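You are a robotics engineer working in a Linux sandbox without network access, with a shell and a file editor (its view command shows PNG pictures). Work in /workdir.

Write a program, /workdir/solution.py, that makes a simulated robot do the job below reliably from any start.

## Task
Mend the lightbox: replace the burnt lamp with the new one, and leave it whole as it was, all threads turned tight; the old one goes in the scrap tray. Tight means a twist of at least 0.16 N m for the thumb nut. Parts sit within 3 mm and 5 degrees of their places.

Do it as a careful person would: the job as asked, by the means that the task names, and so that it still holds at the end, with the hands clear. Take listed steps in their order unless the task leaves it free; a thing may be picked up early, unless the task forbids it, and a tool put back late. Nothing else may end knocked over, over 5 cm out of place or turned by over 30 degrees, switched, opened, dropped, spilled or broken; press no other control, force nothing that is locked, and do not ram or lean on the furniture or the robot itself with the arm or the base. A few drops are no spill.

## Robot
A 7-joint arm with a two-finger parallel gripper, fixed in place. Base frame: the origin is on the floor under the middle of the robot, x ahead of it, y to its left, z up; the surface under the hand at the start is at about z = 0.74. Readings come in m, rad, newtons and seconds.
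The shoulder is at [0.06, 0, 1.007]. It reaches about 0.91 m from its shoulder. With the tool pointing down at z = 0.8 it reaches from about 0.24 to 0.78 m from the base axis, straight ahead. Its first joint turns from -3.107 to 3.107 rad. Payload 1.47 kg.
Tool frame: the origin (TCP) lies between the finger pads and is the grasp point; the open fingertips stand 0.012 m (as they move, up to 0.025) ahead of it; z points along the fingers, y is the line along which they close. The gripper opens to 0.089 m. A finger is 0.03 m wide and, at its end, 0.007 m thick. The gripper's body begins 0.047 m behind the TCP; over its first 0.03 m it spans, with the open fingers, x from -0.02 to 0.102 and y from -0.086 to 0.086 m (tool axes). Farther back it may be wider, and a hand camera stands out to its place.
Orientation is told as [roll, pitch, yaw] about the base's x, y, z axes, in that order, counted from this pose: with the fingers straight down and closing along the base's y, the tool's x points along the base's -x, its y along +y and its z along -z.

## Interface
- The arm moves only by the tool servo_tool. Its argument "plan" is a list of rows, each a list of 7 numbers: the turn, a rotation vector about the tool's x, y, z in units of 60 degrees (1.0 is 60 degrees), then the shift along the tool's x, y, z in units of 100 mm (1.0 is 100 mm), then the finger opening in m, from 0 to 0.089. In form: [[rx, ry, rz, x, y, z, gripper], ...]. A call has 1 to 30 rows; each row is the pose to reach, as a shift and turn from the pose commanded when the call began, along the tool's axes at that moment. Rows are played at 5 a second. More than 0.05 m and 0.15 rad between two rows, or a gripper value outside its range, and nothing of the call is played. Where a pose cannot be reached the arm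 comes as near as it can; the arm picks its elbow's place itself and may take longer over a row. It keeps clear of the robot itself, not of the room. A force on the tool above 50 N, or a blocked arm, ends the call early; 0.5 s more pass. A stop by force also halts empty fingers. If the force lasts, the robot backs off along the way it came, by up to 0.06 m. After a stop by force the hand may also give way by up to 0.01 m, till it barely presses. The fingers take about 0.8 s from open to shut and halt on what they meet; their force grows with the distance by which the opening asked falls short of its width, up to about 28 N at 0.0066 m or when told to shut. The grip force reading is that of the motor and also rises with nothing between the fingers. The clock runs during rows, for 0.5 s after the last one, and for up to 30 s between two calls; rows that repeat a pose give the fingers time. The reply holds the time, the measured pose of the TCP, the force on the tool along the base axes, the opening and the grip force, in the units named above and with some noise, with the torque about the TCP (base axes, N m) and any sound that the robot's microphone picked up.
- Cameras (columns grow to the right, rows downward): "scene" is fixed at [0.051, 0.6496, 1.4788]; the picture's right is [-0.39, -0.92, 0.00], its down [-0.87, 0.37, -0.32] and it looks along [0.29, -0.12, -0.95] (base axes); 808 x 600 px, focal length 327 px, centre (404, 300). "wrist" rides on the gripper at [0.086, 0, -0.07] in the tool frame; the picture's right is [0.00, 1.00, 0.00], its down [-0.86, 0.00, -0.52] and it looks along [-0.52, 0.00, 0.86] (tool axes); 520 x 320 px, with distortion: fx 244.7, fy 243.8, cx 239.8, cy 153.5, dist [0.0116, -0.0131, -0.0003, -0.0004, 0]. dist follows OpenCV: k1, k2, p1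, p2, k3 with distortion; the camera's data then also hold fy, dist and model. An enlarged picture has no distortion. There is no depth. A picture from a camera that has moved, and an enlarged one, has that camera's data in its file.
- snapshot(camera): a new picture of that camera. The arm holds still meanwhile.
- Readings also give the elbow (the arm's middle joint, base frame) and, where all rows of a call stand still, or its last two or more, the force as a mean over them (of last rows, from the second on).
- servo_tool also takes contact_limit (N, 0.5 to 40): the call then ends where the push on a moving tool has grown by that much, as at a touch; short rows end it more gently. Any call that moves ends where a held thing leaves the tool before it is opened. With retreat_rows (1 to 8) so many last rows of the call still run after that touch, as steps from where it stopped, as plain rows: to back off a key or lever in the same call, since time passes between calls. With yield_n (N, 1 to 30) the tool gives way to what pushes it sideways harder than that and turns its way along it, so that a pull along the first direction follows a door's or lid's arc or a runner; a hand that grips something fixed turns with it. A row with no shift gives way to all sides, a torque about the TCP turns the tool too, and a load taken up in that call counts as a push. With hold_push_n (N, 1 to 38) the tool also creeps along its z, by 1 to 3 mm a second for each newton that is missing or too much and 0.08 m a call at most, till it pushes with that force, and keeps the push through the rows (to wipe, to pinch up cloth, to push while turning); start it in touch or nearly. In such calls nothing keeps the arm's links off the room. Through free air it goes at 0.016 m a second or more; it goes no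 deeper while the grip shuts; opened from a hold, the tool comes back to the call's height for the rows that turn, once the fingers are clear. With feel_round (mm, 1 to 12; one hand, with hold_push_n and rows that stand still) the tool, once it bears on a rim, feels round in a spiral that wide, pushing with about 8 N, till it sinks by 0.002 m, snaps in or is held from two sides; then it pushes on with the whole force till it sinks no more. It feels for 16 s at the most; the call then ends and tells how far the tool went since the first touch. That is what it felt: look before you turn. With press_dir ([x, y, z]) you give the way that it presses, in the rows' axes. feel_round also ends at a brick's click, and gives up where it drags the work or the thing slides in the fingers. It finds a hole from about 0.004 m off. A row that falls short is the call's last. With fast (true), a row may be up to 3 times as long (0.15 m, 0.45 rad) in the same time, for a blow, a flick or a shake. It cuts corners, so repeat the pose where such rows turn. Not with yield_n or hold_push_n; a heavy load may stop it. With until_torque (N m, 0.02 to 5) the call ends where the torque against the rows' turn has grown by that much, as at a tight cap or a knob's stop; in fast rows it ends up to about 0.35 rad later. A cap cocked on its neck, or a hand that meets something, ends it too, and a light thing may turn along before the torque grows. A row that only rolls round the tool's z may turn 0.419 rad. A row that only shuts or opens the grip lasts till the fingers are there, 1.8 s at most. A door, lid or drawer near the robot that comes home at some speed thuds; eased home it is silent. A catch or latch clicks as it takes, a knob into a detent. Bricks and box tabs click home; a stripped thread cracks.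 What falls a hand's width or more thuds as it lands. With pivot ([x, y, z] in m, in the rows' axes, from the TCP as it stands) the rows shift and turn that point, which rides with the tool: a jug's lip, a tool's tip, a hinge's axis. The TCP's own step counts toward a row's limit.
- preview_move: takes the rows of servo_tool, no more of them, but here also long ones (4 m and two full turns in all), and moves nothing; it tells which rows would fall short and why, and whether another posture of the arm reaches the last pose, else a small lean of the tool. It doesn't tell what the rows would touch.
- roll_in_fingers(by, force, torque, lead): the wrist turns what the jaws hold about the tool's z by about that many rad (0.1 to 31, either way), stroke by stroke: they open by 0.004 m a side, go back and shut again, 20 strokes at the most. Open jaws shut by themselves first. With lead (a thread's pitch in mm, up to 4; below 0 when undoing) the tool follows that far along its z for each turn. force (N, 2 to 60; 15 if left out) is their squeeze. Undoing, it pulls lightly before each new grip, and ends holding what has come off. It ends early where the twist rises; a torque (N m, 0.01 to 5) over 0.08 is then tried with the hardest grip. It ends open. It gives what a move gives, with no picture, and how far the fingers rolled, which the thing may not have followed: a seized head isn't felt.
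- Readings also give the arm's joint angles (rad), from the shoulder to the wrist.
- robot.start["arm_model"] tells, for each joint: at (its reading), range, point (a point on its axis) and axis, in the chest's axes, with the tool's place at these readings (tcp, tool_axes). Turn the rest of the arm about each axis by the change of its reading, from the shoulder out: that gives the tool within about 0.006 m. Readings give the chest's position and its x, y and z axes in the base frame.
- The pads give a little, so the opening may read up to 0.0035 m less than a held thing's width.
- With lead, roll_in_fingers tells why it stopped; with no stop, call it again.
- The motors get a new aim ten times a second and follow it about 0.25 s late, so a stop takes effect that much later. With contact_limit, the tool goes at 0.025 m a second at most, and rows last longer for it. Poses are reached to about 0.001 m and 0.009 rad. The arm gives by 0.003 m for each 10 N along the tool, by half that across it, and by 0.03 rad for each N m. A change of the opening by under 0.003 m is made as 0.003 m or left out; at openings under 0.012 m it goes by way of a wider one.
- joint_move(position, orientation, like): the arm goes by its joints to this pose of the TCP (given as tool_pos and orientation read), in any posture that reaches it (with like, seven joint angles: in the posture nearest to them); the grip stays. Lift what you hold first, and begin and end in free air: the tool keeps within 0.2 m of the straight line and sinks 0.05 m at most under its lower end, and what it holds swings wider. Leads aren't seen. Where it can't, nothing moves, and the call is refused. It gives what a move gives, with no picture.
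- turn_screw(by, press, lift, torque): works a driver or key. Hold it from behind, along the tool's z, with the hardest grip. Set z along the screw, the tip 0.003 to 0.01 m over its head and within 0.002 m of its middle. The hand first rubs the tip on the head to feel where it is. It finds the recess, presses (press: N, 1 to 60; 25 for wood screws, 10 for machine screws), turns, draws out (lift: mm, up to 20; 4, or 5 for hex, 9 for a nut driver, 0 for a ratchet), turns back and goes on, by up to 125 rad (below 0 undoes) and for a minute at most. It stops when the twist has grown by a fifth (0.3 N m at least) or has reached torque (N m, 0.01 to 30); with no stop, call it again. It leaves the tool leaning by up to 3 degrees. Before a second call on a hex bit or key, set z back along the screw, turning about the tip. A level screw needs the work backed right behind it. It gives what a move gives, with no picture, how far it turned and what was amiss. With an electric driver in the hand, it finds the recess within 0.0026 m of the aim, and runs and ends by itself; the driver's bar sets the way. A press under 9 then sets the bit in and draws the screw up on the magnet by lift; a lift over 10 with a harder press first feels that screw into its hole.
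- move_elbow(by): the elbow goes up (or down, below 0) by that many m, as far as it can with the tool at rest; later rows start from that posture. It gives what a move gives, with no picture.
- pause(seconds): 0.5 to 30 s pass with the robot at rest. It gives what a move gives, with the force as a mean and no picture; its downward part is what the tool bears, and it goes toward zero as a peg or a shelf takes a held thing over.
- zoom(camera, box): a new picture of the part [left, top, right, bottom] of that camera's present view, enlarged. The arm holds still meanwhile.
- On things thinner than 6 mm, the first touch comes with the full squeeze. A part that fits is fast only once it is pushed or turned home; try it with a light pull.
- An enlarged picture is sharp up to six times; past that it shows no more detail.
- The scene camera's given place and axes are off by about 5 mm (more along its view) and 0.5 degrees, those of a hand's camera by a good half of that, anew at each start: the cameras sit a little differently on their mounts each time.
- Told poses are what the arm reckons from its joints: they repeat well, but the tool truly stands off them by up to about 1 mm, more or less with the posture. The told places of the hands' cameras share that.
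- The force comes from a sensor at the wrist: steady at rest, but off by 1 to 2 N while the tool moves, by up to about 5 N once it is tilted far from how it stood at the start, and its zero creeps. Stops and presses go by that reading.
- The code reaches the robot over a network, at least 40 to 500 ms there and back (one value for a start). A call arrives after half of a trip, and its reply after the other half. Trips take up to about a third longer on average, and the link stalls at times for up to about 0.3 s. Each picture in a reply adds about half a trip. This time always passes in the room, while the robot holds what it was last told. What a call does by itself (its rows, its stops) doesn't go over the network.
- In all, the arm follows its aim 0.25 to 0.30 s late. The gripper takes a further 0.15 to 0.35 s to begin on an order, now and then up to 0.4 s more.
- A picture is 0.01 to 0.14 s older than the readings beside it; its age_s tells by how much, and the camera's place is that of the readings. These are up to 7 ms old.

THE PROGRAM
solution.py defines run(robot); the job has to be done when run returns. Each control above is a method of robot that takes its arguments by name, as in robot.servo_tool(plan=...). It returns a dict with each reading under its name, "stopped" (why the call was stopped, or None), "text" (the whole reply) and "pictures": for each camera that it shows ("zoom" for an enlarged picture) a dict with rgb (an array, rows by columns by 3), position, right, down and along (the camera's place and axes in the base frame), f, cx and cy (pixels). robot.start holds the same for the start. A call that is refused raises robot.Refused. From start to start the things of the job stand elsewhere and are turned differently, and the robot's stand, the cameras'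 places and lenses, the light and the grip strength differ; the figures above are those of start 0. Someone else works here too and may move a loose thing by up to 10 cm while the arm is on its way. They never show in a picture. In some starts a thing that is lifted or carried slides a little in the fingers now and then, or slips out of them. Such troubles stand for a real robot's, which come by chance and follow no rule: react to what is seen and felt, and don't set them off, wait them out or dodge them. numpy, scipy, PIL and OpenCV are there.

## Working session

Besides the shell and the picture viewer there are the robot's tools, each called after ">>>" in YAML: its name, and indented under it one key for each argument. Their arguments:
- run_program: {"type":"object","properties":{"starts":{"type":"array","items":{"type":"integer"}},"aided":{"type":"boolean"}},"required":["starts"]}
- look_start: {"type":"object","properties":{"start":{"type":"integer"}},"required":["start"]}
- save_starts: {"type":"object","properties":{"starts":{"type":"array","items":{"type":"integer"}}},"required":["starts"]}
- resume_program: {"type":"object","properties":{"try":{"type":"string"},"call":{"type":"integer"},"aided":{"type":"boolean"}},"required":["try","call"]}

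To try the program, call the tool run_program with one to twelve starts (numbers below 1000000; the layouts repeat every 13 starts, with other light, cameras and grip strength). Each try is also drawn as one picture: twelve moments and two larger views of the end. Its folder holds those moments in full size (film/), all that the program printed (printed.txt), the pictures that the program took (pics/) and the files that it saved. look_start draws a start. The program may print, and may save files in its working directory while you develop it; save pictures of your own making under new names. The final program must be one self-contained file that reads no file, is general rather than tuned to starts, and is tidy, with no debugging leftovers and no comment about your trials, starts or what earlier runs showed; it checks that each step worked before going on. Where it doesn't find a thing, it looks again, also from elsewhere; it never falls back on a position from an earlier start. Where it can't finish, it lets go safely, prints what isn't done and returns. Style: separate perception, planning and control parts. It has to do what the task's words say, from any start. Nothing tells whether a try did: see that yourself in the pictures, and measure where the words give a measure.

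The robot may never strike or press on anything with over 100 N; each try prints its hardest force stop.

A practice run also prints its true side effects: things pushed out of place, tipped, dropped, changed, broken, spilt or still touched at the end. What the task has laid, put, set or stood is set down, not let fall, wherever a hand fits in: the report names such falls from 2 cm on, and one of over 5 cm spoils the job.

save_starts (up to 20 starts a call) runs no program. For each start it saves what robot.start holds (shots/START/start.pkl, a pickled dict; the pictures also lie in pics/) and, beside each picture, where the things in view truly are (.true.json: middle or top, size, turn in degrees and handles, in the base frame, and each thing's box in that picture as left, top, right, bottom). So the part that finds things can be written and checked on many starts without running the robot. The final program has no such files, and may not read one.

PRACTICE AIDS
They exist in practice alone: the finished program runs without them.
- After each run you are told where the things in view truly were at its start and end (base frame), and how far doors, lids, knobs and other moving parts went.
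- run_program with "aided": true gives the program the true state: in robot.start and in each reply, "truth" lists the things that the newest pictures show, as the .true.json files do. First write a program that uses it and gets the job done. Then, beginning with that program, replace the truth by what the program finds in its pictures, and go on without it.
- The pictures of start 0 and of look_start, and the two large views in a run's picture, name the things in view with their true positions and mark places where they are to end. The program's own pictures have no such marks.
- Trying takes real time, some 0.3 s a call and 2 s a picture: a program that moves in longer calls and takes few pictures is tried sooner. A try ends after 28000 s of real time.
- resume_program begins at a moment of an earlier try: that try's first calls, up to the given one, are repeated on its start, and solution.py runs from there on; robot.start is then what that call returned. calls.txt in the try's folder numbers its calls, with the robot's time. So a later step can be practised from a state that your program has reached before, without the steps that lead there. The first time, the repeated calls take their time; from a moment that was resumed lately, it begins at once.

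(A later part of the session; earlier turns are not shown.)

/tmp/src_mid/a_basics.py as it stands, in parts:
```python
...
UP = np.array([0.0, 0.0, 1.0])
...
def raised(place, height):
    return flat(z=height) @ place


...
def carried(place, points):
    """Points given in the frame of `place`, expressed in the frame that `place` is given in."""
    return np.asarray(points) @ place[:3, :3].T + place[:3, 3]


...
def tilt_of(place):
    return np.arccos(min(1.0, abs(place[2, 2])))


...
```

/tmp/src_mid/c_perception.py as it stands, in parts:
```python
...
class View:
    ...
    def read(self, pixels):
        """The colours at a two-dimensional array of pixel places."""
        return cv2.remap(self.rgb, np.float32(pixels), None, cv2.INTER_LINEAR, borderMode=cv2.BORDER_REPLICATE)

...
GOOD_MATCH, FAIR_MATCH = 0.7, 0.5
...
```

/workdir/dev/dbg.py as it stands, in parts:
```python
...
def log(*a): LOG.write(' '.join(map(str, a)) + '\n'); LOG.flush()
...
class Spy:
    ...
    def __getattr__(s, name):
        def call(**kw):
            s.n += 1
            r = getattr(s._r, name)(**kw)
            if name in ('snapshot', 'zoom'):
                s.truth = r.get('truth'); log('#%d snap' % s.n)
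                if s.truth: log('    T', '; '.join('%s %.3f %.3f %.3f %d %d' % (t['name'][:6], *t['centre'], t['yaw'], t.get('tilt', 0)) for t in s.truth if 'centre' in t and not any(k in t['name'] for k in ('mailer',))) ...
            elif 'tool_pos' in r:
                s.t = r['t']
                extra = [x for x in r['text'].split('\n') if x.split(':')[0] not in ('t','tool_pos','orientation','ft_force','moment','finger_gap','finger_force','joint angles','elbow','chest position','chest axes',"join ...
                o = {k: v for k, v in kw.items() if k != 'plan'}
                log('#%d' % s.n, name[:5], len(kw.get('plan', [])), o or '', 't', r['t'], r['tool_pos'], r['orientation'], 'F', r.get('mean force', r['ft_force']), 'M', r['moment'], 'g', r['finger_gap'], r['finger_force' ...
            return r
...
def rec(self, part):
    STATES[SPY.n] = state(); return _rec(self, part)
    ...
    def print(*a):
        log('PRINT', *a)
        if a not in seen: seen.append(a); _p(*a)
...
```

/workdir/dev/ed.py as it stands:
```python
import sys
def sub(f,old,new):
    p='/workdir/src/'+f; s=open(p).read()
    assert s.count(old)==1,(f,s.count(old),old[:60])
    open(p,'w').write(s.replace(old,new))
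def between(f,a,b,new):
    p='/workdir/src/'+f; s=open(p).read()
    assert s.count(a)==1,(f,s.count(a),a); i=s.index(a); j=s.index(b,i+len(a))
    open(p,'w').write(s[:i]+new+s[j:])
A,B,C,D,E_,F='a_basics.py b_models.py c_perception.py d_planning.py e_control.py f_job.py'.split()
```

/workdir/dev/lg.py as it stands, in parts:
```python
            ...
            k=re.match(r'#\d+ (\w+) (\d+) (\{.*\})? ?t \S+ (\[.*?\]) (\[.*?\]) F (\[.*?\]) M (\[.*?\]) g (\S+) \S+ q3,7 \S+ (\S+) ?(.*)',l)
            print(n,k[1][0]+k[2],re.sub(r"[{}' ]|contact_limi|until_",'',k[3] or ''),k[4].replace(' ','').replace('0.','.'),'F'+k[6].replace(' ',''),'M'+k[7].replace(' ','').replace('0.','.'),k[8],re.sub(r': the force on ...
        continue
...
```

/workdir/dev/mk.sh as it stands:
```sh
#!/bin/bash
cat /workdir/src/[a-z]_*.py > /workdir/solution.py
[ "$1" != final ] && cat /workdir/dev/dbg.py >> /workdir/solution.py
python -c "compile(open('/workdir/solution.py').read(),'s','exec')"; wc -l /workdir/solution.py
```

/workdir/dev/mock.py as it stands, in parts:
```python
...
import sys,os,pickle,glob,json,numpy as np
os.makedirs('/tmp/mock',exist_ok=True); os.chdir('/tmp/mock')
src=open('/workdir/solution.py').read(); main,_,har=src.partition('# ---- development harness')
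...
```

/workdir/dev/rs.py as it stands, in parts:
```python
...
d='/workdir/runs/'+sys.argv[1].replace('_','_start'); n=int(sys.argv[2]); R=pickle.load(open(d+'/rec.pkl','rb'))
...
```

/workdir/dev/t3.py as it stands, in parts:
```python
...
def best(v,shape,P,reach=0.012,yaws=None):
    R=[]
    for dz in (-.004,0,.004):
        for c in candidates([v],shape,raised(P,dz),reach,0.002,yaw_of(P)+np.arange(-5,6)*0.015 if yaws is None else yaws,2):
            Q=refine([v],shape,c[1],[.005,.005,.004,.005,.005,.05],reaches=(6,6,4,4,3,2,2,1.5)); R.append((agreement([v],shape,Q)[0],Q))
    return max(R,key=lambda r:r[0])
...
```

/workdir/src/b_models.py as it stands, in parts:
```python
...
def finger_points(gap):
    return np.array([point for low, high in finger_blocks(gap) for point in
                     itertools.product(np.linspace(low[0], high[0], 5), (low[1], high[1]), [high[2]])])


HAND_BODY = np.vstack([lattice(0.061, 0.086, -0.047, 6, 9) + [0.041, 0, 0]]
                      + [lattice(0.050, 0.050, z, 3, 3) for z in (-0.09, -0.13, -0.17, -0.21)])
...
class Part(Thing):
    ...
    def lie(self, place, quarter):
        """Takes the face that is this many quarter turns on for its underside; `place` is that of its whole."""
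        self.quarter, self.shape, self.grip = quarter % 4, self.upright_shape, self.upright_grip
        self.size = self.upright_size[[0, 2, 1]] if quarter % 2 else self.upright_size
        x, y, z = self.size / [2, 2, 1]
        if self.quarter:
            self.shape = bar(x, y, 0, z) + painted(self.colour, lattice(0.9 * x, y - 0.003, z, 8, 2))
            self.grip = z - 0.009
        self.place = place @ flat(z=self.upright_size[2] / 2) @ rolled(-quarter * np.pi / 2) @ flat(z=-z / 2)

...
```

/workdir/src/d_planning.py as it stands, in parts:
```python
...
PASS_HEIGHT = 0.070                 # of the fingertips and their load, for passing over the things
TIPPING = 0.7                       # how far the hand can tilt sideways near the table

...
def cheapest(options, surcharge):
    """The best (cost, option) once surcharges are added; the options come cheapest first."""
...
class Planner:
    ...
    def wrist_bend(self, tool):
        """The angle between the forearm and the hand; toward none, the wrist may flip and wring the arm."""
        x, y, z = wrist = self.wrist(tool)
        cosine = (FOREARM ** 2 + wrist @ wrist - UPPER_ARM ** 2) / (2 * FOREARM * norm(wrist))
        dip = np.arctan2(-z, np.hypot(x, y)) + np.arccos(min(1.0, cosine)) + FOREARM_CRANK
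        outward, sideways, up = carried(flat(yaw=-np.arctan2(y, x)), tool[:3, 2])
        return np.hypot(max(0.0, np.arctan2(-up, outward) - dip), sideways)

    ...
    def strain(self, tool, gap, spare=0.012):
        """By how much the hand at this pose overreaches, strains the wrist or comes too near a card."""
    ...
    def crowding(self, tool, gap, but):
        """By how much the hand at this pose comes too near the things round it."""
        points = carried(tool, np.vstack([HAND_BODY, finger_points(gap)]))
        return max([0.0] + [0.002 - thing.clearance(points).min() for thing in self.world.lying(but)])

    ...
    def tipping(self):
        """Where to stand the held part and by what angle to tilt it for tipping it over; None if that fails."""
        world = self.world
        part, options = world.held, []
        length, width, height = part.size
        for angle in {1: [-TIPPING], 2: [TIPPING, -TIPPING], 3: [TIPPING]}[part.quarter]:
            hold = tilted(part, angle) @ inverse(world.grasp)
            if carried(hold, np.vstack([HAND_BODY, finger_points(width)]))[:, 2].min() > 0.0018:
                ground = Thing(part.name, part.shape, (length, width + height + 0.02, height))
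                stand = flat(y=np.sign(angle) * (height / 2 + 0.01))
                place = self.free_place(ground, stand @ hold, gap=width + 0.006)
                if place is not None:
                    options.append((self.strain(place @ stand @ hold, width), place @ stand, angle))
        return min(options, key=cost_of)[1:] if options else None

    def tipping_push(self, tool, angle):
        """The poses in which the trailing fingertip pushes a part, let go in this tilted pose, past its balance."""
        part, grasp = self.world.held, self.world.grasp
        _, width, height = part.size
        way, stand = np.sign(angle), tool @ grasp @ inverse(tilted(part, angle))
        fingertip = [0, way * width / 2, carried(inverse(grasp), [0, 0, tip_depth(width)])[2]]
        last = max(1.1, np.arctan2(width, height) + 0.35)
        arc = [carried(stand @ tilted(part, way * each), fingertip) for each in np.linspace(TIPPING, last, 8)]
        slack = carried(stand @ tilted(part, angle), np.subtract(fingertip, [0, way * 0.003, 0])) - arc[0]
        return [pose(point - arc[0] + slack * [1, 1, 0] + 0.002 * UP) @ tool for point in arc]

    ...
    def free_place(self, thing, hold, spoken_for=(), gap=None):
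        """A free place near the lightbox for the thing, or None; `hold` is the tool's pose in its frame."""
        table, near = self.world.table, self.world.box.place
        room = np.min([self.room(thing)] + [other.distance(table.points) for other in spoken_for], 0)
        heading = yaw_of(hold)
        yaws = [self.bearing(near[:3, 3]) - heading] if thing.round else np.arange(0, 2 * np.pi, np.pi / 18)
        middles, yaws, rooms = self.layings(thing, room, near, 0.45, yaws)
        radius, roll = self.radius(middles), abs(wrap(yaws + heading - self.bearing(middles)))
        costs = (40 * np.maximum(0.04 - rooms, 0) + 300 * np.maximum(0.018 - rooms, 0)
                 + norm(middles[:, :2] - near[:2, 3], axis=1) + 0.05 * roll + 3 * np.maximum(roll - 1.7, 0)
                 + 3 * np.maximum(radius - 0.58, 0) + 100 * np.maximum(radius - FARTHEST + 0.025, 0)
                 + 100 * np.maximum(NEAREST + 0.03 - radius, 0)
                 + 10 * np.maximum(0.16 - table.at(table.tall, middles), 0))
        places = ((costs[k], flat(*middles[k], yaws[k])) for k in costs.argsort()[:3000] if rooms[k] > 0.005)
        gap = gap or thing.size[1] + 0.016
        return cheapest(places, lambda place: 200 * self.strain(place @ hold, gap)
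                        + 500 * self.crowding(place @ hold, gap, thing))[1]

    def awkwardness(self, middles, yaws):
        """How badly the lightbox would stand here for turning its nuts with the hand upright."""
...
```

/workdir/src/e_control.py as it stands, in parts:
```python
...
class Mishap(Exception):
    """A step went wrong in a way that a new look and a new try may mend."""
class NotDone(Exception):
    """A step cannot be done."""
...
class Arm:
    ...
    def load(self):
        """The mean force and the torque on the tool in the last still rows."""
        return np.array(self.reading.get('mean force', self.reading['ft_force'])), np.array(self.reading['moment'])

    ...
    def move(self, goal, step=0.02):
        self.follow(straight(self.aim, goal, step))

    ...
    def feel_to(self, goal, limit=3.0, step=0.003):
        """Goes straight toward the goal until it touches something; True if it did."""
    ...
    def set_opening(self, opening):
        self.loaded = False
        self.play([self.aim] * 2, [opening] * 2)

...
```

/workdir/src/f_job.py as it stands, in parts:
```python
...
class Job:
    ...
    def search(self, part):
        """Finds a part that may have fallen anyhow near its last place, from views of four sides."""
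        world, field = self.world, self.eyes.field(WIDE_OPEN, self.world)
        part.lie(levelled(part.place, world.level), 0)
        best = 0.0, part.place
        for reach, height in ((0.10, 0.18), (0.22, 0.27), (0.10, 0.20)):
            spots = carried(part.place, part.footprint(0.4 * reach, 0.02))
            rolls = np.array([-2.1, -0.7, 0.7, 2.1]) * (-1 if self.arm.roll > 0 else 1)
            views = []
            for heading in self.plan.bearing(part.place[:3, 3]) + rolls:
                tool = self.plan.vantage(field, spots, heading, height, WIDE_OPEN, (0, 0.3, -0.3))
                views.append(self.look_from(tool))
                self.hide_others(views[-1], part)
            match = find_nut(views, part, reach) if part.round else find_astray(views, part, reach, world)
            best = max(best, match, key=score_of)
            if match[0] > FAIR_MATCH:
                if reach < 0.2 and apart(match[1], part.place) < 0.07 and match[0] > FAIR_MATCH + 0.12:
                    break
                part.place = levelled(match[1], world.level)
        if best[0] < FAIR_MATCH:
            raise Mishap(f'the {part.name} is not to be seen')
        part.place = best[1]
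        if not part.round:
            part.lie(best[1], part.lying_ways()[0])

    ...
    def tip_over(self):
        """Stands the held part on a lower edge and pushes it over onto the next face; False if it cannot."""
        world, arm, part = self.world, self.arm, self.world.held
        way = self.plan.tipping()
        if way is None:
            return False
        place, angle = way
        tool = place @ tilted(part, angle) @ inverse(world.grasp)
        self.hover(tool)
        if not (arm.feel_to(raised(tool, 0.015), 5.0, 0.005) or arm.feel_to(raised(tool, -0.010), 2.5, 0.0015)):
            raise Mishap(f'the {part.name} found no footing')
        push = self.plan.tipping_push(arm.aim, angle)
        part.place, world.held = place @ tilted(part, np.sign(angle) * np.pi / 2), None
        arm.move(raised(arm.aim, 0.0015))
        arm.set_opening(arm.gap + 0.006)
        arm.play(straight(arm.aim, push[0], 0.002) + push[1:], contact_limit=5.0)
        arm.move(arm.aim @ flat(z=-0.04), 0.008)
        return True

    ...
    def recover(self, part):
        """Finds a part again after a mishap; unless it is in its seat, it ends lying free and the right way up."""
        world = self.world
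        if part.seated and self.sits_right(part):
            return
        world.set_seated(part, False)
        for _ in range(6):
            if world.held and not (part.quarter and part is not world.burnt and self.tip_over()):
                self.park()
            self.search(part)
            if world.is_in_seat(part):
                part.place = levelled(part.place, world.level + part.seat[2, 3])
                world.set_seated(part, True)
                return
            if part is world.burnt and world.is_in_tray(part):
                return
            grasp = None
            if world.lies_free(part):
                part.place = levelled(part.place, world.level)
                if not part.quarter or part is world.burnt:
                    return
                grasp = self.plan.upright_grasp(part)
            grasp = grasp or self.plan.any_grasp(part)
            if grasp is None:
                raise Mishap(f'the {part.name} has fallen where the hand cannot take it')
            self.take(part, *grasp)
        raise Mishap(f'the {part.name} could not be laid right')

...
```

```bash
cd /workdir; (SLIP=0.004 python dev/mock.py 0 1 2 3 4 5 2>&1 | tail -40) & (sleep 1; SLIP=0.004 python dev/mock.py 6 7 8 9 10 11 12 2>&1 | tail -40 > /tmp/m2.txt); wait; cat /tmp/m2.txt; grep -c tip_over /tmp/mock/log*.txt
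```

```text
== layout 0
Mishap: it slipped out of the fingers
The lightbox is mended.
calls 465 sim 1010.9 real 29
   min spare 0.012 max roll 2.22 bend 0.22 slid
== layout 1
Mishap: it slipped out of the fingers
The lightbox is mended.
calls 595 sim 1305.3 real 39
   min spare 0.016 max roll 2.23 bend 0.29 
== layout 2
Mishap: it slipped out of the fingers
The lightbox is mended.
calls 445 sim 954.8 real 25
   min spare 0.013 max roll 2.34 bend 0.35 slid
== layout 3
Mishap: it slipped out of the fingers
The lightbox is mended.
calls 421 sim 908.3 real 18
   min spare 0.033 max roll 2.16 bend 0.35 
== layout 4
Mishap: it slipped out of the fingers
The lightbox is mended.
calls 554 sim 1228.5 real 33
   min spare 0.004 max roll 2.29 bend 0.20 slid
== layout 5
Mishap: it slipped out of the fingers
The lightbox is mended.
calls 632 sim 1390.9 real 38
   min spare 0.008 max roll 2.40 bend 0.04 slid
== layout 6
Mishap: it slipped out of the fingers
The lightbox is mended.
calls 436 sim 953.1 real 19
   min spare 0.013 max roll 2.15 bend 0.29 
== layout 7
Mishap: it slipped out of the fingers
The lightbox is mended.
calls 516 sim 1142.0 real 28
   min spare 0.015 max roll 2.24 bend 0.33 slid
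== layout 8
Mishap: it slipped out of the fingers
The lightbox is mended.
calls 559 sim 1228.1 real 30
   min spare 0.014 max roll 2.20 bend 0.35 slid
== layout 9
Mishap: it slipped out of the fingers
Mishap: the face frame could not be laid right
The lightbox is mended.
calls 910 sim 2082.1 real 65
   min spare 0.015 max roll 2.22 bend 0.26 slid
== layout 10
Mishap: it slipped out of the fingers
The lightbox is mended.
calls 348 sim 751.7 real 16
   min spare 0.031 max roll 2.20 bend 0.35 slid
== layout 11
Mishap: it slipped out of the fingers
The lightbox is mended.
calls 491 sim 1096.7 real 27
   min spare 0.016 max roll 2.16 bend 0.30 
Traceback (most recent call last):
  File "/workdir/dev/mock.py", line 81, in <module>
    for S in map(int,sys.argv[1:]): go(S)
                                    ~~^^^
  File "/workdir/dev/mock.py", line 80, in go
    if har: os.replace('log.txt',f'log{S}.txt')
            ~~~~~~~~~~^^^^^^^^^^^^^^^^^^^^^^^^^
FileNotFoundError: [Errno 2] No such file or directory: 'log.txt' -> 'log11.txt'
/tmp/mock/log0.txt:5
/tmp/mock/log1.txt:4
/tmp/mock/log10.txt:5
/tmp/mock/log11.txt:0
/tmp/mock/log12.txt:0
/tmp/mock/log2.txt:15
/tmp/mock/log3.txt:0
/tmp/mock/log4.txt:0
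/tmp/mock/log5.txt:7
/tmp/mock/log6.txt:1
/tmp/mock/log7.txt:5
/tmp/mock/log8.txt:0
/tmp/mock/log9.txt:6
```

```bash
cd /workdir; sed -i "s#os.makedirs('/tmp/mock',exist_ok=True); os.chdir('/tmp/mock')#MD='/tmp/mock'+os.environ.get('MD',''); os.makedirs(MD,exist_ok=True); os.chdir(MD)#" dev/mock.py; python dev/rs.py 023_13 197 9 8 lamp 0.615 0.47 89; sed -n 195,199p runs/023_start13/calls.txt | cut -c1-150
```

```text
195 597.1 s snapshot
196 600.2 s servo_tool
197 602.3 s servo_tool
198 607.3 s servo_tool
199 607.7 s snapshotTraceback (most recent call last):
  File "/workdir/dev/rs.py", line 2, in <module>
    exec(open('/workdir/dev/as0.py').read().split("if __name__")[0])
    ~~~~^^^^^^^^^^^^^^^^^^^^^^^^^^^^^^^^^^^^^^^^^^^^^^^^^^^^^^^^^^^^
  File "<string>", line 1
    exec(open('/workdir/dev/err.py').read().split("
                                                  ^
SyntaxError: unterminated string literal (detected at line 1)
```

>>> resume_program:
  try: "023_start13"
  call: 197
  aided: true

```text
start 13: the program ran to its end; ended at 812 s after 56 calls; force stops 0; side effects: none; picture: runs/024_start13/film.png
truly, at the start (base frame, m): lightbox housing middle [0.442, 0.549, 0.768], turned -14.0 degrees; new lamp middle [0.673, 0.468, 0.75], turned -91.0 degrees; sign face middle [0.442, 0.549, 0.765], turned -14.0 degrees; face frame middle [0.442, 0.549, 0.779], turned -14.0 degrees; thumb nut middle [0.339, 0.575, 0.791], turned -14.0 degrees; thumb nut middle [0.545, 0.524, 0.791], turned -14.0 degrees; scrap tray top [0.225, 0.518, 0.744], turned 0.0 degrees; scrap tray middle [0.225, 0.518, 0.752], turned 0.0 degrees; brown mailer right inner wall middle [0.044, 0.462, 0.741], turned to 0.0 degrees (shut 90.0, open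 0.0); brown mailer right wall top middle [0.01, 0.462, 0.741], turned to 0.0 degrees (shut 90.0, open 0.0); brown mailer right outer wall middle [-0.025, 0.463, 0.741], turned to 0.0 degrees (shut 90.0, open 0.0); brown mailer right front ear middle [-0.033, 0.371, 0.741], turned to -0.0 degrees (shut 90.0, open 0.0); brown mailer right back ear middle [-0.032, 0.554, 0.741], turned to 0.0 degrees (shut 90.0, open 0.0); brown mailer right lid wing middle [-0.044, 0.648, 0.741], turned to 0.0 degrees (shut 90.0, open 0.0); brown mailer middle [-0.16, 0.463, 0.741], turned 0.0 degrees; brown mailer front wall middle [-0.16, 0.37, 0.741], turned to 0.0 degrees (shut 90.0, open 0.0)
truly, at the end (base frame, m): lightbox housing middle [0.441, 0.51, 0.768], turned -14.0 degrees; new lamp middle [0.638, 0.467, 0.749], turned -83.0 degrees; sign face middle [0.421, 0.4, 0.749], turned -20.0 degrees; face frame middle [0.171, 0.351, 0.745], turned 0.0 degrees; thumb nut middle [0.072, 0.58, 0.747], turned 11.0 degrees; thumb nut middle [0.612, 0.36, 0.747], turned 28.0 degrees; burnt lamp middle [0.226, 0.519, 0.754], turned 90.0 degrees; scrap tray top [0.225, 0.518, 0.744], turned 0.0 degrees; scrap tray middle [0.225, 0.518, 0.752], turned 0.0 degrees; brown mailer right inner wall middle [0.044, 0.462, 0.741], turned to 0.0 degrees (shut 90.0, open 0.0); brown mailer right wall top middle [0.01, 0.462, 0.741], turned to 0.0 degrees (shut 90.0, open 0.0); brown mailer right outer wall middle [-0.025, 0.463, 0.741], turned to 0.0 degrees (shut 90.0, open 0.0); brown mailer right front ear middle [-0.033, 0.371, 0.741], turned to -0.0 degrees (shut 90.0, open 0.0); brown mailer right back ear middle [-0.032, 0.554, 0.741], turned to 0.0 degrees (shut 90.0, open 0.0); brown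 mailer right lid wing middle [-0.044, 0.648, 0.741], turned to 0.0 degrees (shut 90.0, open 0.0); brown mailer middle [-0.16, 0.463, 0.741], turned 0.0 degrees
truly, parts that move: brown mailer right inner wall turns from 90 (shut) to 0 (open) degrees: 0 at the start, 0 to 0 on the way, 0 at the end; brown mailer right wall top turns from 90 (shut) to 0 (open) degrees: 0 at the start, 0 to 0 on the way, 0 at the end; brown mailer right outer wall turns from 90 (shut) to 0 (open) degrees: 0 at the start, 0 to 0 on the way, 0 at the end; brown mailer right front ear turns from 90 (shut) to 0 (open) degrees: -0 at the start, -0 to -0 on the way, -0 at the end; brown mailer right back ear turns from 90 (shut) to 0 (open) degrees: 0 at the start, 0 to 0 on the way, 0 at the end; brown mailer right lid wing turns from 90 (shut) to 0 (open) degrees: 0 at the start, 0 to 0 on the way, 0 at the end; brown mailer front wall turns from 90 (shut) to 0 (open) degrees: 0 at the start, 0 to 0 on the way, 0 at the end; brown mailer back wall turns from 90 (shut) to 0 (open) degrees: -0 at the start, -0 to -0 on the way, -0 at the end
Not done (not found: lightbox): find the things; feel the table; measure the lightbox; take off the first nut; take off the second nut; take off the frame; take off the face; lay the burnt lamp in the tray; put in the new lamp; put on the face; put on the frame; tighten the first nut; tighten the second nut; put the lightbox back
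calls 55 sim 811.3 real 271
```

```bash
cd /workdir; sed -i '2s/.*/exec(open("\/workdir\/dev\/as0.py").read().split("\\nif __name__")[0])/' dev/rs.py; python dev/rs.py 023_13 197 9 8 lamp 0.615 0.47 89; tail -c 100 solution.py; ls -la solution.py
```

```text
2157 /workdir/solution.py
[('lightbox', False, [0.441, 0.51, 0.741]), ('scrap tray', False, [0.225, 0.518, 0.74]), ('burnt lamp', np.False_, [0.226, 0.519, 0.745]), ('new lamp', False, [0.615, 0.47, 0.741]), ('sign face', np.False_, [0.421, 0.4, 0.741]), ('face frame', np.False_, [0.171, 0.351, 0.741]), ('thumb nut', False, [0.072, 0.58, 0.741]), ('thumb nut', False, [0.612, 0.36, 0.741])]
2B4C2OfhlS5Vw5r/GNEjO2HgkouPfn2NWZ7PMuLXtHU2bSIeHTLXub7rQDP3pUaob8uNTm5Y9KhQ8dA2/Tfnzl1N0t/wfiMVY9'
-rw-r--r-- 1 agent agent 385967 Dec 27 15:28 solution.py
```

>>> resume_program:
  try: "023_start13"
  call: 197
  aided: true

```text
start 13: the program ran to its end; ended at 3603 s after 839 calls; force stops 0; side effects: none; picture: runs/025_start13/film.png
truly, at the start (base frame, m): lightbox housing middle [0.442, 0.549, 0.768], turned -14.0 degrees; new lamp middle [0.673, 0.468, 0.75], turned -91.0 degrees; sign face middle [0.442, 0.549, 0.765], turned -14.0 degrees; face frame middle [0.442, 0.549, 0.779], turned -14.0 degrees; thumb nut middle [0.339, 0.575, 0.791], turned -14.0 degrees; thumb nut middle [0.545, 0.524, 0.791], turned -14.0 degrees; scrap tray top [0.225, 0.518, 0.744], turned 0.0 degrees; scrap tray middle [0.225, 0.518, 0.752], turned 0.0 degrees; brown mailer right inner wall middle [0.044, 0.462, 0.741], turned to 0.0 degrees (shut 90.0, open 0.0); brown mailer right wall top middle [0.01, 0.462, 0.741], turned to 0.0 degrees (shut 90.0, open 0.0); brown mailer right outer wall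 middle [-0.025, 0.463, 0.741], turned to 0.0 degrees (shut 90.0, open 0.0); brown mailer right front ear middle [-0.033, 0.371, 0.741], turned to -0.0 degrees (shut 90.0, open 0.0); brown mailer right back ear middle [-0.032, 0.554, 0.741], turned to 0.0 degrees (shut 90.0, open 0.0); brown mailer right lid wing middle [-0.044, 0.648, 0.741], turned to 0.0 degrees (shut 90.0, open 0.0); brown mailer middle [-0.16, 0.463, 0.741], turned 0.0 degrees; brown mailer front wall middle [-0.16, 0.37, 0.741], turned to 0.0 degrees (shut 90.0, open 0.0)
truly, at the end (base frame, m): lightbox housing middle [0.441, 0.51, 0.768], turned -14.0 degrees; new lamp middle [0.094, 0.651, 0.75], turned -159.0 degrees; sign face middle [0.421, 0.4, 0.749], turned -20.0 degrees; face frame middle [0.171, 0.351, 0.745], turned 0.0 degrees; thumb nut middle [0.072, 0.58, 0.747], turned 11.0 degrees; thumb nut middle [0.612, 0.36, 0.747], turned 28.0 degrees; burnt lamp middle [0.226, 0.519, 0.754], turned 90.0 degrees; scrap tray top [0.225, 0.518, 0.744], turned 0.0 degrees; brown mailer right inner wall middle [0.044, 0.462, 0.741], turned to 0.0 degrees (shut 90.0, open 0.0); brown mailer right wall top middle [0.01, 0.462, 0.741], turned to 0.0 degrees (shut 90.0, open 0.0); brown mailer right outer wall middle [-0.025, 0.463, 0.741], turned to 0.0 degrees (shut 90.0, open 0.0); brown mailer right front ear middle [-0.033, 0.371, 0.741], turned to -0.0 degrees (shut 90.0, open 0.0); scrap tray middle [0.225, 0.518, 0.752], turned 0.0 degrees; brown mailer right back ear middle [-0.032, 0.554, 0.741], turned to 0.0 degrees (shut 90.0, open 0.0); brown mailer right lid wing middle [-0.044, 0.648, 0.741], turned to 0.0 degrees (shut 90.0, open 0.0); brown mailer middle [-0.16, 0.463, 0.741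], turned 0.0 degrees
truly, parts that move: brown mailer right inner wall turns from 90 (shut) to 0 (open) degrees: 0 at the start, 0 to 0 on the way, 0 at the end; brown mailer right wall top turns from 90 (shut) to 0 (open) degrees: 0 at the start, 0 to 0 on the way, 0 at the end; brown mailer right outer wall turns from 90 (shut) to 0 (open) degrees: 0 at the start, 0 to 0 on the way, 0 at the end; brown mailer right front ear turns from 90 (shut) to 0 (open) degrees: -0 at the start, -0 to -0 on the way, -0 at the end; brown mailer right back ear turns from 90 (shut) to 0 (open) degrees: 0 at the start, 0 to 0 on the way, 0 at the end; brown mailer right lid wing turns from 90 (shut) to 0 (open) degrees: 0 at the start, 0 to 0 on the way, 0 at the end; brown mailer front wall turns from 90 (shut) to 0 (open) degrees: 0 at the start, 0 to 0 on the way, 0 at the end; brown mailer lid turns from 90 (shut) to 0 (open) degrees: -0 at the start, -0 to -0 on the way, -0 at the end
Mishap: resumed
Mishap: the fingers did not get the new lamp
Mishap: the new lamp could not be laid right
Mishap: it slipped out of the fingers
Not done (it slipped out of the fingers): put in the new lamp
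calls 838 sim 3603.2 real 3755
```

```bash
cd /workdir; python dev/lg.py 025_13 0 130 | grep -v "> locate\|> search\|> lift\|> park\|> let_go" | cut -c1-140 | head -90
```

```text
0 > recover [new lamp]
3 T lightb .441 .510 .768 -14 0; new la .638 .467 .749 -83 90; sign f .421 .400 .749 -20 0; face f .171 .351 .745 0 0; thumb  .612 .360 .747
9  = find_astray new lamp .73 (.6476 .4685 .7510 y96.91 t89.42)
9  found new lamp q 3 mid [0.6376 .4673 .7509] (.6377 .4674 .7419 y96.91 t0.58) roll -91
9 > reach_down [new lamp, (.6376 .4687 .7736 y96.91 t17.19)]
15 !! reach_down the fingers did not get the new lamp
15 !! recover the fingers did not get the new lamp
15 > recover [new lamp]
17 T new la .652 .369 .749 -83 90
23  = find_astray new lamp .71 (.6617 .3703 .7509 y96.96 t89.05)
26 T thumb  .072 .580 .747 11 0
33  = find_astray new lamp .68 (.6512 .3689 .7599 y97.09 t1.95)
41  = find_astray new lamp .65 (.6618 .3706 .7507 y96.89 t89.33)
41  found new lamp q 3 mid [0.6518 .3691 .7507] (.6520 .3691 .7417 y96.96 t0.95) roll -91
41 > reach_down [new lamp, (.6510 .3770 .7743 y96.96 t0.00)]
47 > tip_over []
56 T new la .087 .672 .749 -160 90
63  = find_astray new lamp .67 (.0901 .6629 .7505 y20.04 t89.45)
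63  found new lamp q 3 mid [0.0867 .6723 .7504] (.0867 .6722 .7414 y20.04 t0.57) roll -91
63 > reach_down [new lamp, (.0942 .6750 .7743 y20.04 t0.00)]
69 > tip_over []
79 T new la .088 .669 .749 -161 90
85  = find_astray new lamp .67 (.0914 .6602 .7501 y18.86 t89.85)
85  found new lamp q 3 mid [0.0882 .6696 .7501] (.0882 .6697 .7411 y18.86 t0.21) roll -90
85 > reach_down [new lamp, (.0958 .6722 .7743 y18.86 t0.00)]
90 > tip_over []
100 T new la .087 .671 .749 -160 90
106  = find_astray new lamp .7 (.0907 .6620 .7505 y20.19 t89.79)
106  found new lamp q 3 mid [0.0873 .6714 .7505] (.0872 .6713 .7415 y20.19 t0.26) roll -90
106 > reach_down [new lamp, (.0948 .6741 .7743 y20.19 t0.00)]
111 > tip_over []
120 T new la .087 .669 .749 -160 90
127  = find_astray new lamp .67 (.0905 .6594 .7507 y19.60 t89.53)
127  found new lamp q 3 mid [0.0871 .6688 .7506] (.0871 .6687 .7416 y19.60 t0.47) roll -90
127 > reach_down [new lamp, (.0947 .6714 .7743 y19.60 t0.00)]
```

```bash
cd /workdir; grep -E '^#(4[4-9]|5[0-5]) ' runs/025_start13/log.txt | sed -E 's/ t [0-9.]+//; s/: the force on.*//' | cut -c1-230; grep -E "^    T" runs/025_start13/log.txt | grep -o "new la [^;]*" | uniq | head -60 | tr '\n' '|'
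```

```text
#44 servo 9 {'contact_limit': 5.0} [0.6509, 0.3763, 0.7925] [-0.002, 0.0, -1.448] F [-0.2, 0.1, 0.2] M [0.0, -0.04, 0.01] g 0.0359 0.2 q3,7 0.093/-0.087/1.155 -1.091 
#45 servo 6 {'contact_limit': 3.0} [0.6512, 0.3768, 0.7748] [0.0, 0.0, -1.448] F [-0.1, 0.3, 0.2] M [-0.03, -0.03, 0.02] g 0.0359 0.0 q3,7 0.093/-0.089/1.126 -1.089 
#46 servo 2  [0.6512, 0.3767, 0.7744] [0.0, 0.0, -1.448] F [-0.13, 0.13, 0.05] M [0.0, -0.05, 0.01] g 0.0199 28.3 q3,7 0.093/-0.089/1.126 -1.089 
#47 servo 6  [0.6511, 0.3764, 0.7985] [-0.002, 0.0, -1.448] F [-0.32, 0.09, -0.58] M [-0.01, -0.05, 0.01] g 0.0199 28.0 q3,7 0.096/-0.089/1.168 -1.091 
#48 servo 29  [0.1, 0.658, 0.8435] [-0.698, 0.0, -2.794] F [0.19, 0.36, -0.62] M [-0.03, 0.03, 0.06] g 0.0199 27.7 q3,7 0.485/0.78/0.075 0.314 
#49 servo 11 {'contact_limit': 5.0} [0.0995, 0.6576, 0.7887] [-0.698, -0.002, -2.794] F [0.4, 0.4, -0.7] M [-0.02, 0.03, 0.06] g 0.0199 28.1 q3,7 0.597/0.791/-0.054 0.204 
#50 servo 17 {'contact_limit': 2.5} [0.1001, 0.6583, 0.7728] [-0.698, 0.001, -2.794] F [0.2, -0.3, 0.2] M [0.06, -0.03, 0.01] g 0.0199 27.7 q3,7 0.621/0.778/-0.089 0.18 ["stopped in row 13
#51 servo 3  [0.1, 0.6582, 0.7743] [-0.698, 0.0, -2.794] F [0.37, 0.2, -0.59] M [0.0, 0.03, 0.05] g 0.0199 27.8 q3,7 0.618/0.78/-0.084 0.183 
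#52 servo 2  [0.1, 0.6582, 0.7744] [-0.698, 0.0, -2.794] F [0.29, 0.21, -0.34] M [-0.02, 0.03, 0.05] g 0.026 0.0 q3,7 0.618/0.78/-0.084 0.183 
#53 servo 9 {'contact_limit': 5.0} [0.1044, 0.6464, 0.7769] [-0.698, 0.0, -2.794] F [0.2, 0.2, -0.2] M [0.01, 0.01, 0.03] g 0.026 0.1 q3,7 0.667/0.784/-0.103 0.161 
#54 servo 7  [0.1129, 0.6219, 0.8076] [-0.698, 0.0, -2.794] F [0.25, 0.23, -0.1] M [-0.01, 0.02, 0.04] g 0.026 0.1 q3,7 0.728/0.808/-0.073 0.159 
#55 servo 16  [0.1047, 0.6576, 0.9207] [0.0, 0.004, 2.567] F [-0.12, 0.16, 0.07] M [-0.04, -0.03, 0.02] g 0.0888 0.1 q3,7 -0.258/0.176/1.29 1.991 
new la 0.638 0.467 0.749 -83 90|new la 0.652 0.369 0.749 -83 90|new la 0.087 0.672 0.749 -160 90|new la 0.088 0.669 0.749 -161 90|new la 0.087 0.671 0.749 -160 90|new la 0.087 0.669 0.749 -160 90|new la 0.086 0.674 0.749 -160 90|new la 0.088 0.675 0.749 -159 90|new la 0.085 0.671 0.749 -160 90|new la 0.086 0.672 0.749 -160 90|new la 0.086 0.671 0.749 -160 90|new la 0.089 0.664 0.749 -161 90|new la 0.087 0.669 0.749 -161 90|new la 0.087 0.670 0.749 -160 90|new la 0.087 0.668 0.749 -161 90|new la 0.087 0.670 0.749 -162 90|new la 0.086 0.671 0.749 -161 90|new la 0.086 0.671 0.749 -160 90|new la 0.086 0.672 0.749 -161 90|new la 0.087 0.670 0.749 -161 90|new la 0.086 0.673 0.749 -160 90|new la 0.088 0.670 0.749 -160 90|new la 0.086 0.670 0.749 -161 90|new la 0.087 0.670 0.749 -161 90|new la 0.087 0.670 0.749 -160 90|new la 0.088 0.670 0.749 -159 90|new la 0.086 0.674 0.749 -160 90|new la 0.088 0.670 0.749 -162 90|new la 0.085 0.675 0.749 -160 90|new la 0.086 0.672 0.749 -160 90|new la 0.086 0.670 0.749 -159 90|new la 0.087 0.670 0.749 -161 90|new la 0.089 0.670 0.749 -162 90|new la 0.085 0.675 0.749 -160 90|new la 0.088 0.671 0.749 -162 90|new la 0.087 0.672 0.749 -160 90|new la 0.086 0.674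 0.749 -160 90|
```

```bash
cd /workdir; ls runs/025_start13/film; python - <<'E'
import re
t=None
for l in open('/workdir/runs/025_start13/log.txt'):
    m=re.match(r'#(\d+) servo.* t ([\d.]+) \[(.*?)\] \[(.*?)\]',l)
    if m and abs(float(m[4].split(',')[0]))>0.6 and 'contact_limit\': 2.5' in l: print(m[2],end=' ')
E
```

```text
00_600s.png
01_721s.png
02_865s.png
03_1015s.png
04_1188s.png
05_1390s.png
06_1710s.png
07_2006s.png
08_2346s.png
09_2743s.png
10_3213s.png
11_3603s.png
805.6 883.0 960.2 1035.6 1111.1 1188.0 1327.0 1403.7 1481.3 1560.8 1694.3 1771.0 1848.0 1924.2 2000.3 2077.8 2153.5 2232.4 2310.2 2385.0 2463.0 2538.6 2615.3 2692.0 2767.3 2842.8 2920.5 2995.5 3072.5 3147.5 3226.3 3303.4 3378.2 3451.5 3529.9 
```

```bash
cd /workdir; python -c "
import cv2,numpy as np
a=cv2.imread('runs/025_start13/film/04_1188s.png'); print(a.shape); cv2.imwrite('/tmp/m.png',a)"
```

```text
(400, 640, 3)
```

View /tmp/m.png

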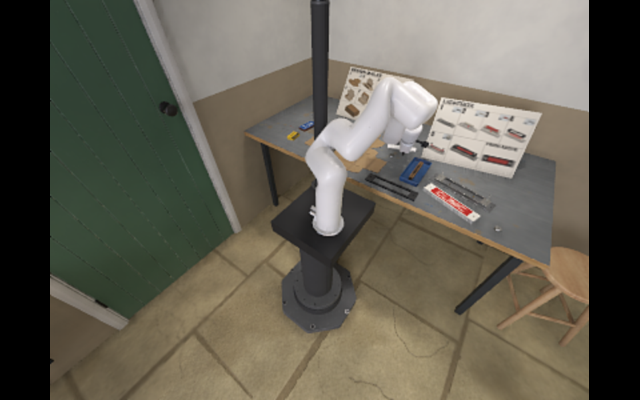

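```bash
cd /workdir; python - <<'E'
exec(open('/workdir/dev/ed.py').read())
sub(D,"TIPPING = 0.7                       # how far the hand can tilt sideways near the table","TIPPING = 0.95                      # how far the hand tilts sideways to bring a part past its balance")
sub(B,"self.grip = z - 0.009","self.grip = z - 0.0065")
sub(D,"if carried(hold, np.vstack([HAND_BODY, finger_points(width)]))[:, 2].min() > 0.0018:","if carried(hold, finger_points(width))[:, 2].min() > 0:")
sub(D,"last = max(1.1, np.arctan2(width, height) + 0.35)","last = max(TIPPING + 0.2, np.arctan2(width, height) + 0.4)")
sub(D,"np.subtract(fingertip, [0, way * 0.003, 0])","np.subtract(fingertip, [0, way * 0.002, 0])")
sub(F,"arm.set_opening(arm.gap + 0.006)","arm.set_opening(arm.gap + 0.004)")
sub(D,"""        return cheapest(places, lambda place: 200 * self.strain(place @ hold, gap)
                        + 500 * self.crowding(place @ hold, gap, thing))[1]
""","""        return cheapest(places, lambda place: 200 * self.strain(place @ hold, gap)
                        + 2 * max(0.0, min(0.6, tilt_of(hold)) - self.wrist_bend(place @ hold))
                        + 500 * self.crowding(place @ hold, gap, thing))[1]
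""")
sub(F,"raise Mishap(f'the {part.name} could not be laid right')","raise NotDone(f'the {part.name} could not be laid the right way up')")
s=open('dev/dbg.py').read()
s=s.replace("            s.n += 1\n","            s.n += 1\n            if s.n > (150 if RESUME else 900): raise SystemError('call cap')\n")
open('dev/dbg.py','w').write(s)
E
python - <<'E'
import pickle
R=pickle.load(open('/workdir/runs/025_start13/rec.pkl','rb')); print(list(R['states']))
E
python dev/rs.py 025_13 15 9; sed -n 210,214p runs/025_start13/calls.txt
```

```text
[0, 15, 154, 176, 277, 398, 529, 659, 791]
2159 /workdir/solution.py
210 654.9 s servo_tool
211 657.2 s servo_tool
212 659.6 s servo_tool
213 661.6 s servo_tool
214 667.2 s servo_tool
```

```bash
cd /workdir; cat >> dev/rs.py <<'E'
import re
t=next((float(re.search(r' t ([\d.]+) ',l)[1]) for l in open(d+'/log.txt') if l.startswith('#%d '%n) and ' t ' in l),None)
print('resume at:',[l.strip() for l in open(d+'/calls.txt') if t and l[0].isdigit() and abs(float(l.split()[1])-t)<0.06])
E
python dev/rs.py 025_13 15 9
```

```text
2159 /workdir/solution.py
resume at: ['213 661.6 s servo_tool']
```

>>> resume_program:
  try: "025_start13"
  call: 213
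  aided: true

```text
start 13: the program ran to its end; ended at 981 s after 90 calls; force stops 0; side effects: none; picture: runs/026_start13/film.png
truly, at the start (base frame, m): lightbox housing middle [0.442, 0.549, 0.768], turned -14.0 degrees; new lamp middle [0.673, 0.468, 0.75], turned -91.0 degrees; sign face middle [0.442, 0.549, 0.765], turned -14.0 degrees; face frame middle [0.442, 0.549, 0.779], turned -14.0 degrees; thumb nut middle [0.339, 0.575, 0.791], turned -14.0 degrees; thumb nut middle [0.545, 0.524, 0.791], turned -14.0 degrees; scrap tray top [0.225, 0.518, 0.744], turned 0.0 degrees; scrap tray middle [0.225, 0.518, 0.752], turned 0.0 degrees; brown mailer right inner wall middle [0.044, 0.462, 0.741], turned to 0.0 degrees (shut 90.0, open 0.0); brown mailer right wall top middle [0.01, 0.462, 0.741], turned to 0.0 degrees (shut 90.0, open 0.0); brown mailer right outer wall middle [-0.025, 0.463, 0.741], turned to 0.0 degrees (shut 90.0, open 0.0); brown mailer right front ear middle [-0.033, 0.371, 0.741], turned to -0.0 degrees (shut 90.0, open 0.0); brown mailer right back ear middle [-0.032, 0.554, 0.741], turned to 0.0 degrees (shut 90.0, open 0.0); brown mailer right lid wing middle [-0.044, 0.648, 0.741], turned to 0.0 degrees (shut 90.0, open 0.0); brown mailer middle [-0.16, 0.463, 0.741], turned 0.0 degrees; brown mailer front wall middle [-0.16, 0.37, 0.741], turned to 0.0 degrees (shut 90.0, open 0.0)
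truly, at the end (base frame, m): lightbox housing middle [0.441, 0.51, 0.768], turned -14.0 degrees; new lamp middle [0.441, 0.51, 0.754], turned 166.0 degrees; sign face middle [0.421, 0.4, 0.749], turned -20.0 degrees; face frame middle [0.171, 0.351, 0.745], turned 0.0 degrees; thumb nut middle [0.072, 0.58, 0.747], turned 11.0 degrees; thumb nut middle [0.612, 0.36, 0.747], turned 28.0 degrees; burnt lamp middle [0.226, 0.519, 0.754], turned 90.0 degrees; scrap tray top [0.225, 0.518, 0.744], turned 0.0 degrees; scrap tray middle [0.225, 0.518, 0.752], turned 0.0 degrees; brown mailer right inner wall middle [0.044, 0.462, 0.741], turned to 0.0 degrees (shut 90.0, open 0.0)
truly, parts that move: brown mailer right inner wall turns from 90 (shut) to 0 (open) degrees: 0 at the start, 0 to 0 on the way, 0 at the end; brown mailer right wall top turns from 90 (shut) to 0 (open) degrees: 0 at the start, 0 to 0 on the way, 0 at the end; brown mailer right outer wall turns from 90 (shut) to 0 (open) degrees: 0 at the start, 0 to 0 on the way, 0 at the end; brown mailer right front ear turns from 90 (shut) to 0 (open) degrees: -0 at the start, -0 to -0 on the way, -0 at the end; brown mailer right back ear turns from 90 (shut) to 0 (open) degrees: 0 at the start, 0 to 0 on the way, 0 at the end; brown mailer right lid wing turns from 90 (shut) to 0 (open) degrees: 0 at the start, 0 to 0 on the way, 0 at the end; brown mailer front wall turns from 90 (shut) to 0 (open) degrees: 0 at the start, 0 to 0 on the way, 0 at the end; brown mailer lid turns from 90 (shut) to 0 (open) degrees: -0 at the start, -0 to -0 on the way, -0 at the end
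Mishap: resumed
The lightbox is mended.
calls 89 sim 980.7 real 416
```

```bash
cd /workdir; python dev/lg.py 026_13 0 130 | grep -v "> locate\|> search\|> lift\|> park\|> let_go" | cut -c1-140 | head -40; grep -A9 "> tip_over" runs/026_start13/log.txt | sed -E 's/ t [0-9.]+//; s/: the force on.*//' | cut -c1-200
```

```text
0 > recover [new lamp]
2 T lightb .441 .510 .768 -14 0; new la .652 .369 .749 -83 90; sign f .421 .400 .749 -20 0; face f .171 .351 .745 0 0; thumb  .612 .360 .747
8  = find_astray new lamp .72 (.6619 .3701 .7504 y96.95 t89.54)
11 T thumb  .072 .580 .747 11 0
18  = find_astray new lamp .67 (.6510 .3689 .7602 y97.23 t2.32)
26  = find_astray new lamp .67 (.6618 .3704 .7507 y96.91 t89.29)
26  found new lamp q 3 mid [0.6519 .3689 .7504] (.6520 .3689 .7414 y96.95 t0.47) roll -90
26 > reach_down [new lamp, (.6510 .3768 .7768 y96.95 t0.00)]
32 > tip_over []
42 T new la .083 .673 .749 -151 90
48  = find_astray new lamp .76 (.0872 .6642 .7500 y29.24 t89.59)
48  found new lamp q 3 mid [0.0823 .673 .7501] (.0823 .6730 .7411 y29.24 t0.47) roll -90
48 > reach_down [new lamp, (.0892 .6769 .7768 y29.24 t0.00)]
53 > tip_over []
64 T new la .090 .663 .750 -150 0
70  = find_astray new lamp .89 (.0897 .6630 .7407 y30.29 t0.06)
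70  found new lamp q 0 mid [0.0897 .663 .7507] (.0897 .6630 .7407 y30.29 t0.06) roll -0
70 > install [new lamp]
70 > fetch [new lamp, (.4410 .5100 .7448 y-14.00 t0.00)]
72  = find_near new lamp .012 .98 (.0901 .6628 .7410 y30.40 t0.00)
72 > reach_down [new lamp, (.0970 .6668 .7743 y30.40 t0.00)]
77 > insert [new lamp]
79 T new la .502 .437 .818 -160 0
79  = fast .83 [ .2 -0.2 -0. . . -0.3]
79  = slid .96 [-0. -0.2 -1.4 . -1.2 -0.7]
79  = find_near lightbox .012 .9 (.4411 .5100 .7409 y-14.28 t0.03)
79 > slide_on [(.4490 .5082 .7799 y-14.24 t0.07)]
80  settled [ .1 .4 -0.3 4. 1.2 3.1]
86 > sits_right [new lamp]
88 T new la .441 .510 .754 166 0
88  = find_near lightbox .012 .9 (.4409 .5101 .7410 y-14.21 t0.05)
88  = check .78 [ .2 .1 1. -0.5 2.8 -0.4]
88 > withdraw []
> tip_over []
#33 servo 29  [0.1044, 0.6485, 0.8523] [-0.946, -0.001, -2.613] F [0.63, 0.01, -0.91] M [0.07, 0.05, 0.07] g 0.0199 27.5 q3,7 0.86/1.379/0.157 -0.607 
#34 servo 14 {'contact_limit': 5.0} [0.1046, 0.6484, 0.7839] [-0.946, -0.001, -2.613] F [0.7, -0.2, -1.0] M [0.07, 0.06, 0.07] g 0.0199 27.8 q3,7 0.892/1.546/0.077 -0.937 
#35 servo 17 {'contact_limit': 2.5} [0.1042, 0.6488, 0.7706] [-0.949, -0.007, -2.613] F [0.5, -0.2, -0.2] M [0.03, 0.11, 0.08] g 0.0199 28.3 q3,7 0.89/1.58/0.075 -0.995 ["stopped in row 12
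#36 servo 3  [0.1043, 0.6486, 0.7724] [-0.949, 0.003, -2.613] F [0.75, -0.01, -0.88] M [0.06, 0.08, 0.11] g 0.0199 28.2 q3,7 0.897/1.602/0.068 -1.025 
#37 servo 2  [0.1043, 0.6486, 0.7724] [-0.949, 0.003, -2.613] F [0.75, 0.0, -0.62] M [0.08, 0.09, 0.09] g 0.0239 0.0 q3,7 0.895/1.602/0.068 -1.025 
#38 servo 8 {'contact_limit': 5.0} [0.1082, 0.6418, 0.7723] [-0.949, 0.003, -2.613] F [0.6, -0.1, -0.5] M [0.07, 0.07, 0.07] g 0.0239 0.0 q3,7 0.901/1.62/0.075 -1.047 
#39 servo 7  [0.1254, 0.6133, 0.7958] [-0.949, 0.003, -2.613] F [0.6, -0.05, -0.57] M [0.08, 0.07, 0.06] g 0.0239 0.0 q3,7 0.932/1.588/0.122 -0.988 
> search ['new lamp']
#40 servo 28  [0.0537, 0.6452, 0.916] [0.032, 0.005, 0.377] F [-0.1, 0.1, 0.2] M [0.0, -0.05, 0.02] g 0.0239 0.0 q3,7 0.438/-0.271/1.194 -1.794 
--
> tip_over []
#54 servo 18  [0.1057, 0.6509, 0.8531] [-0.949, 0.002, -2.615] F [0.67, -0.16, -0.56] M [0.03, 0.05, 0.09] g 0.0199 27.7 q3,7 1.045/1.103/0.021 -0.45 
#55 servo 14 {'contact_limit': 5.0} [0.1059, 0.6513, 0.7857] [-0.949, 0.002, -2.615] F [0.7, 0.0, -0.6] M [0.01, 0.05, 0.09] g 0.0199 27.9 q3,7 1.115/1.056/-0.131 -0.627 
#56 servo 17 {'contact_limit': 2.5} [0.1059, 0.6506, 0.7695] [-0.949, 0.002, -2.615] F [0.9, -0.2, 0.6] M [0.04, 0.03, 0.06] g 0.0199 27.2 q3,7 1.127/1.028/-0.161 -0.656 ["stopped in row 14
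#57 servo 3  [0.1059, 0.6507, 0.7706] [-0.949, 0.002, -2.615] F [0.76, -0.15, -0.68] M [0.05, 0.05, 0.08] g 0.0199 27.8 q3,7 1.124/1.03/-0.157 -0.653 
#58 servo 2  [0.1057, 0.651, 0.7708] [-0.949, 0.002, -2.615] F [0.51, 0.19, 0.23] M [0.07, 0.09, 0.1] g 0.0235 0.1 q3,7 1.126/1.03/-0.157 -0.653 
#59 servo 8 {'contact_limit': 5.0} [0.1097, 0.6442, 0.7711] [-0.949, 0.0, -2.615] F [0.8, -0.1, 0.3] M [0.05, 0.06, 0.08] g 0.0239 0.0 q3,7 1.138/1.028/-0.162 -0.661 
#60 servo 7  [0.1264, 0.6159, 0.7937] [-0.949, 0.002, -2.615] F [0.71, -0.18, -0.29] M [0.07, 0.08, 0.09] g 0.0239 0.0 q3,7 1.176/1.051/-0.133 -0.651 
> search ['new lamp']
#61 servo 28  [0.0546, 0.647, 0.9151] [0.032, 0.005, 0.374] F [-0.4, 0.1, -0.1] M [0.0, -0.07, 0.01] g 0.0239 0.1 q3,7 0.55/-0.354/1.215 -1.751 
```

```bash
cd /workdir; python - <<'E'
exec(open('/workdir/dev/ed.py').read())
sub(F,"""        arm.move(raised(arm.aim, 0.0015))
""","")
sub(F,"or arm.feel_to(raised(tool, -0.010), 2.5, 0.0015)):","or arm.feel_to(raised(tool, -0.010), 3.0, 0.0015)):")
sub(D,"slack * [1, 1, 0] + 0.002 * UP)","slack * [1, 1, 0] + 0.0007 * UP)")
sub(F,"""            best = max(best, match, key=score_of)
""","""            best = max(best, (match[0] - 0.5 * (reach - 0.10), match[1]), key=score_of)
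""")
sub(F,"""        if best[0] < FAIR_MATCH:
            raise Mishap(f'the {part.name} is not to be seen')
        part.place = best[1]""","""        if best[0] < FAIR_MATCH - 0.05:
            raise Mishap(f'the {part.name} is not to be seen')
        part.place = best[1]""")
E
python dev/rs.py 023_15 234 11 10 frame 0.535 0.098 -22
```

```text
2158 /workdir/solution.py
[('lightbox', False, [0.635, 0.101, 0.741]), ('scrap tray', False, [0.49, 0.243, 0.74]), ('burnt lamp', np.False_, [0.49, 0.242, 0.745]), ('new lamp', np.True_, [0.635, 0.101, 0.745]), ('sign face', np.True_, [0.635, 0.101, 0.757]), ('face frame', False, [0.535, 0.098, 0.741]), ('thumb nut', False, [0.605, 0.193, 0.741]), ('thumb nut', False, [0.655, 0.012, 0.741])]
resume at: ['234 605.6 s servo_tool']
```

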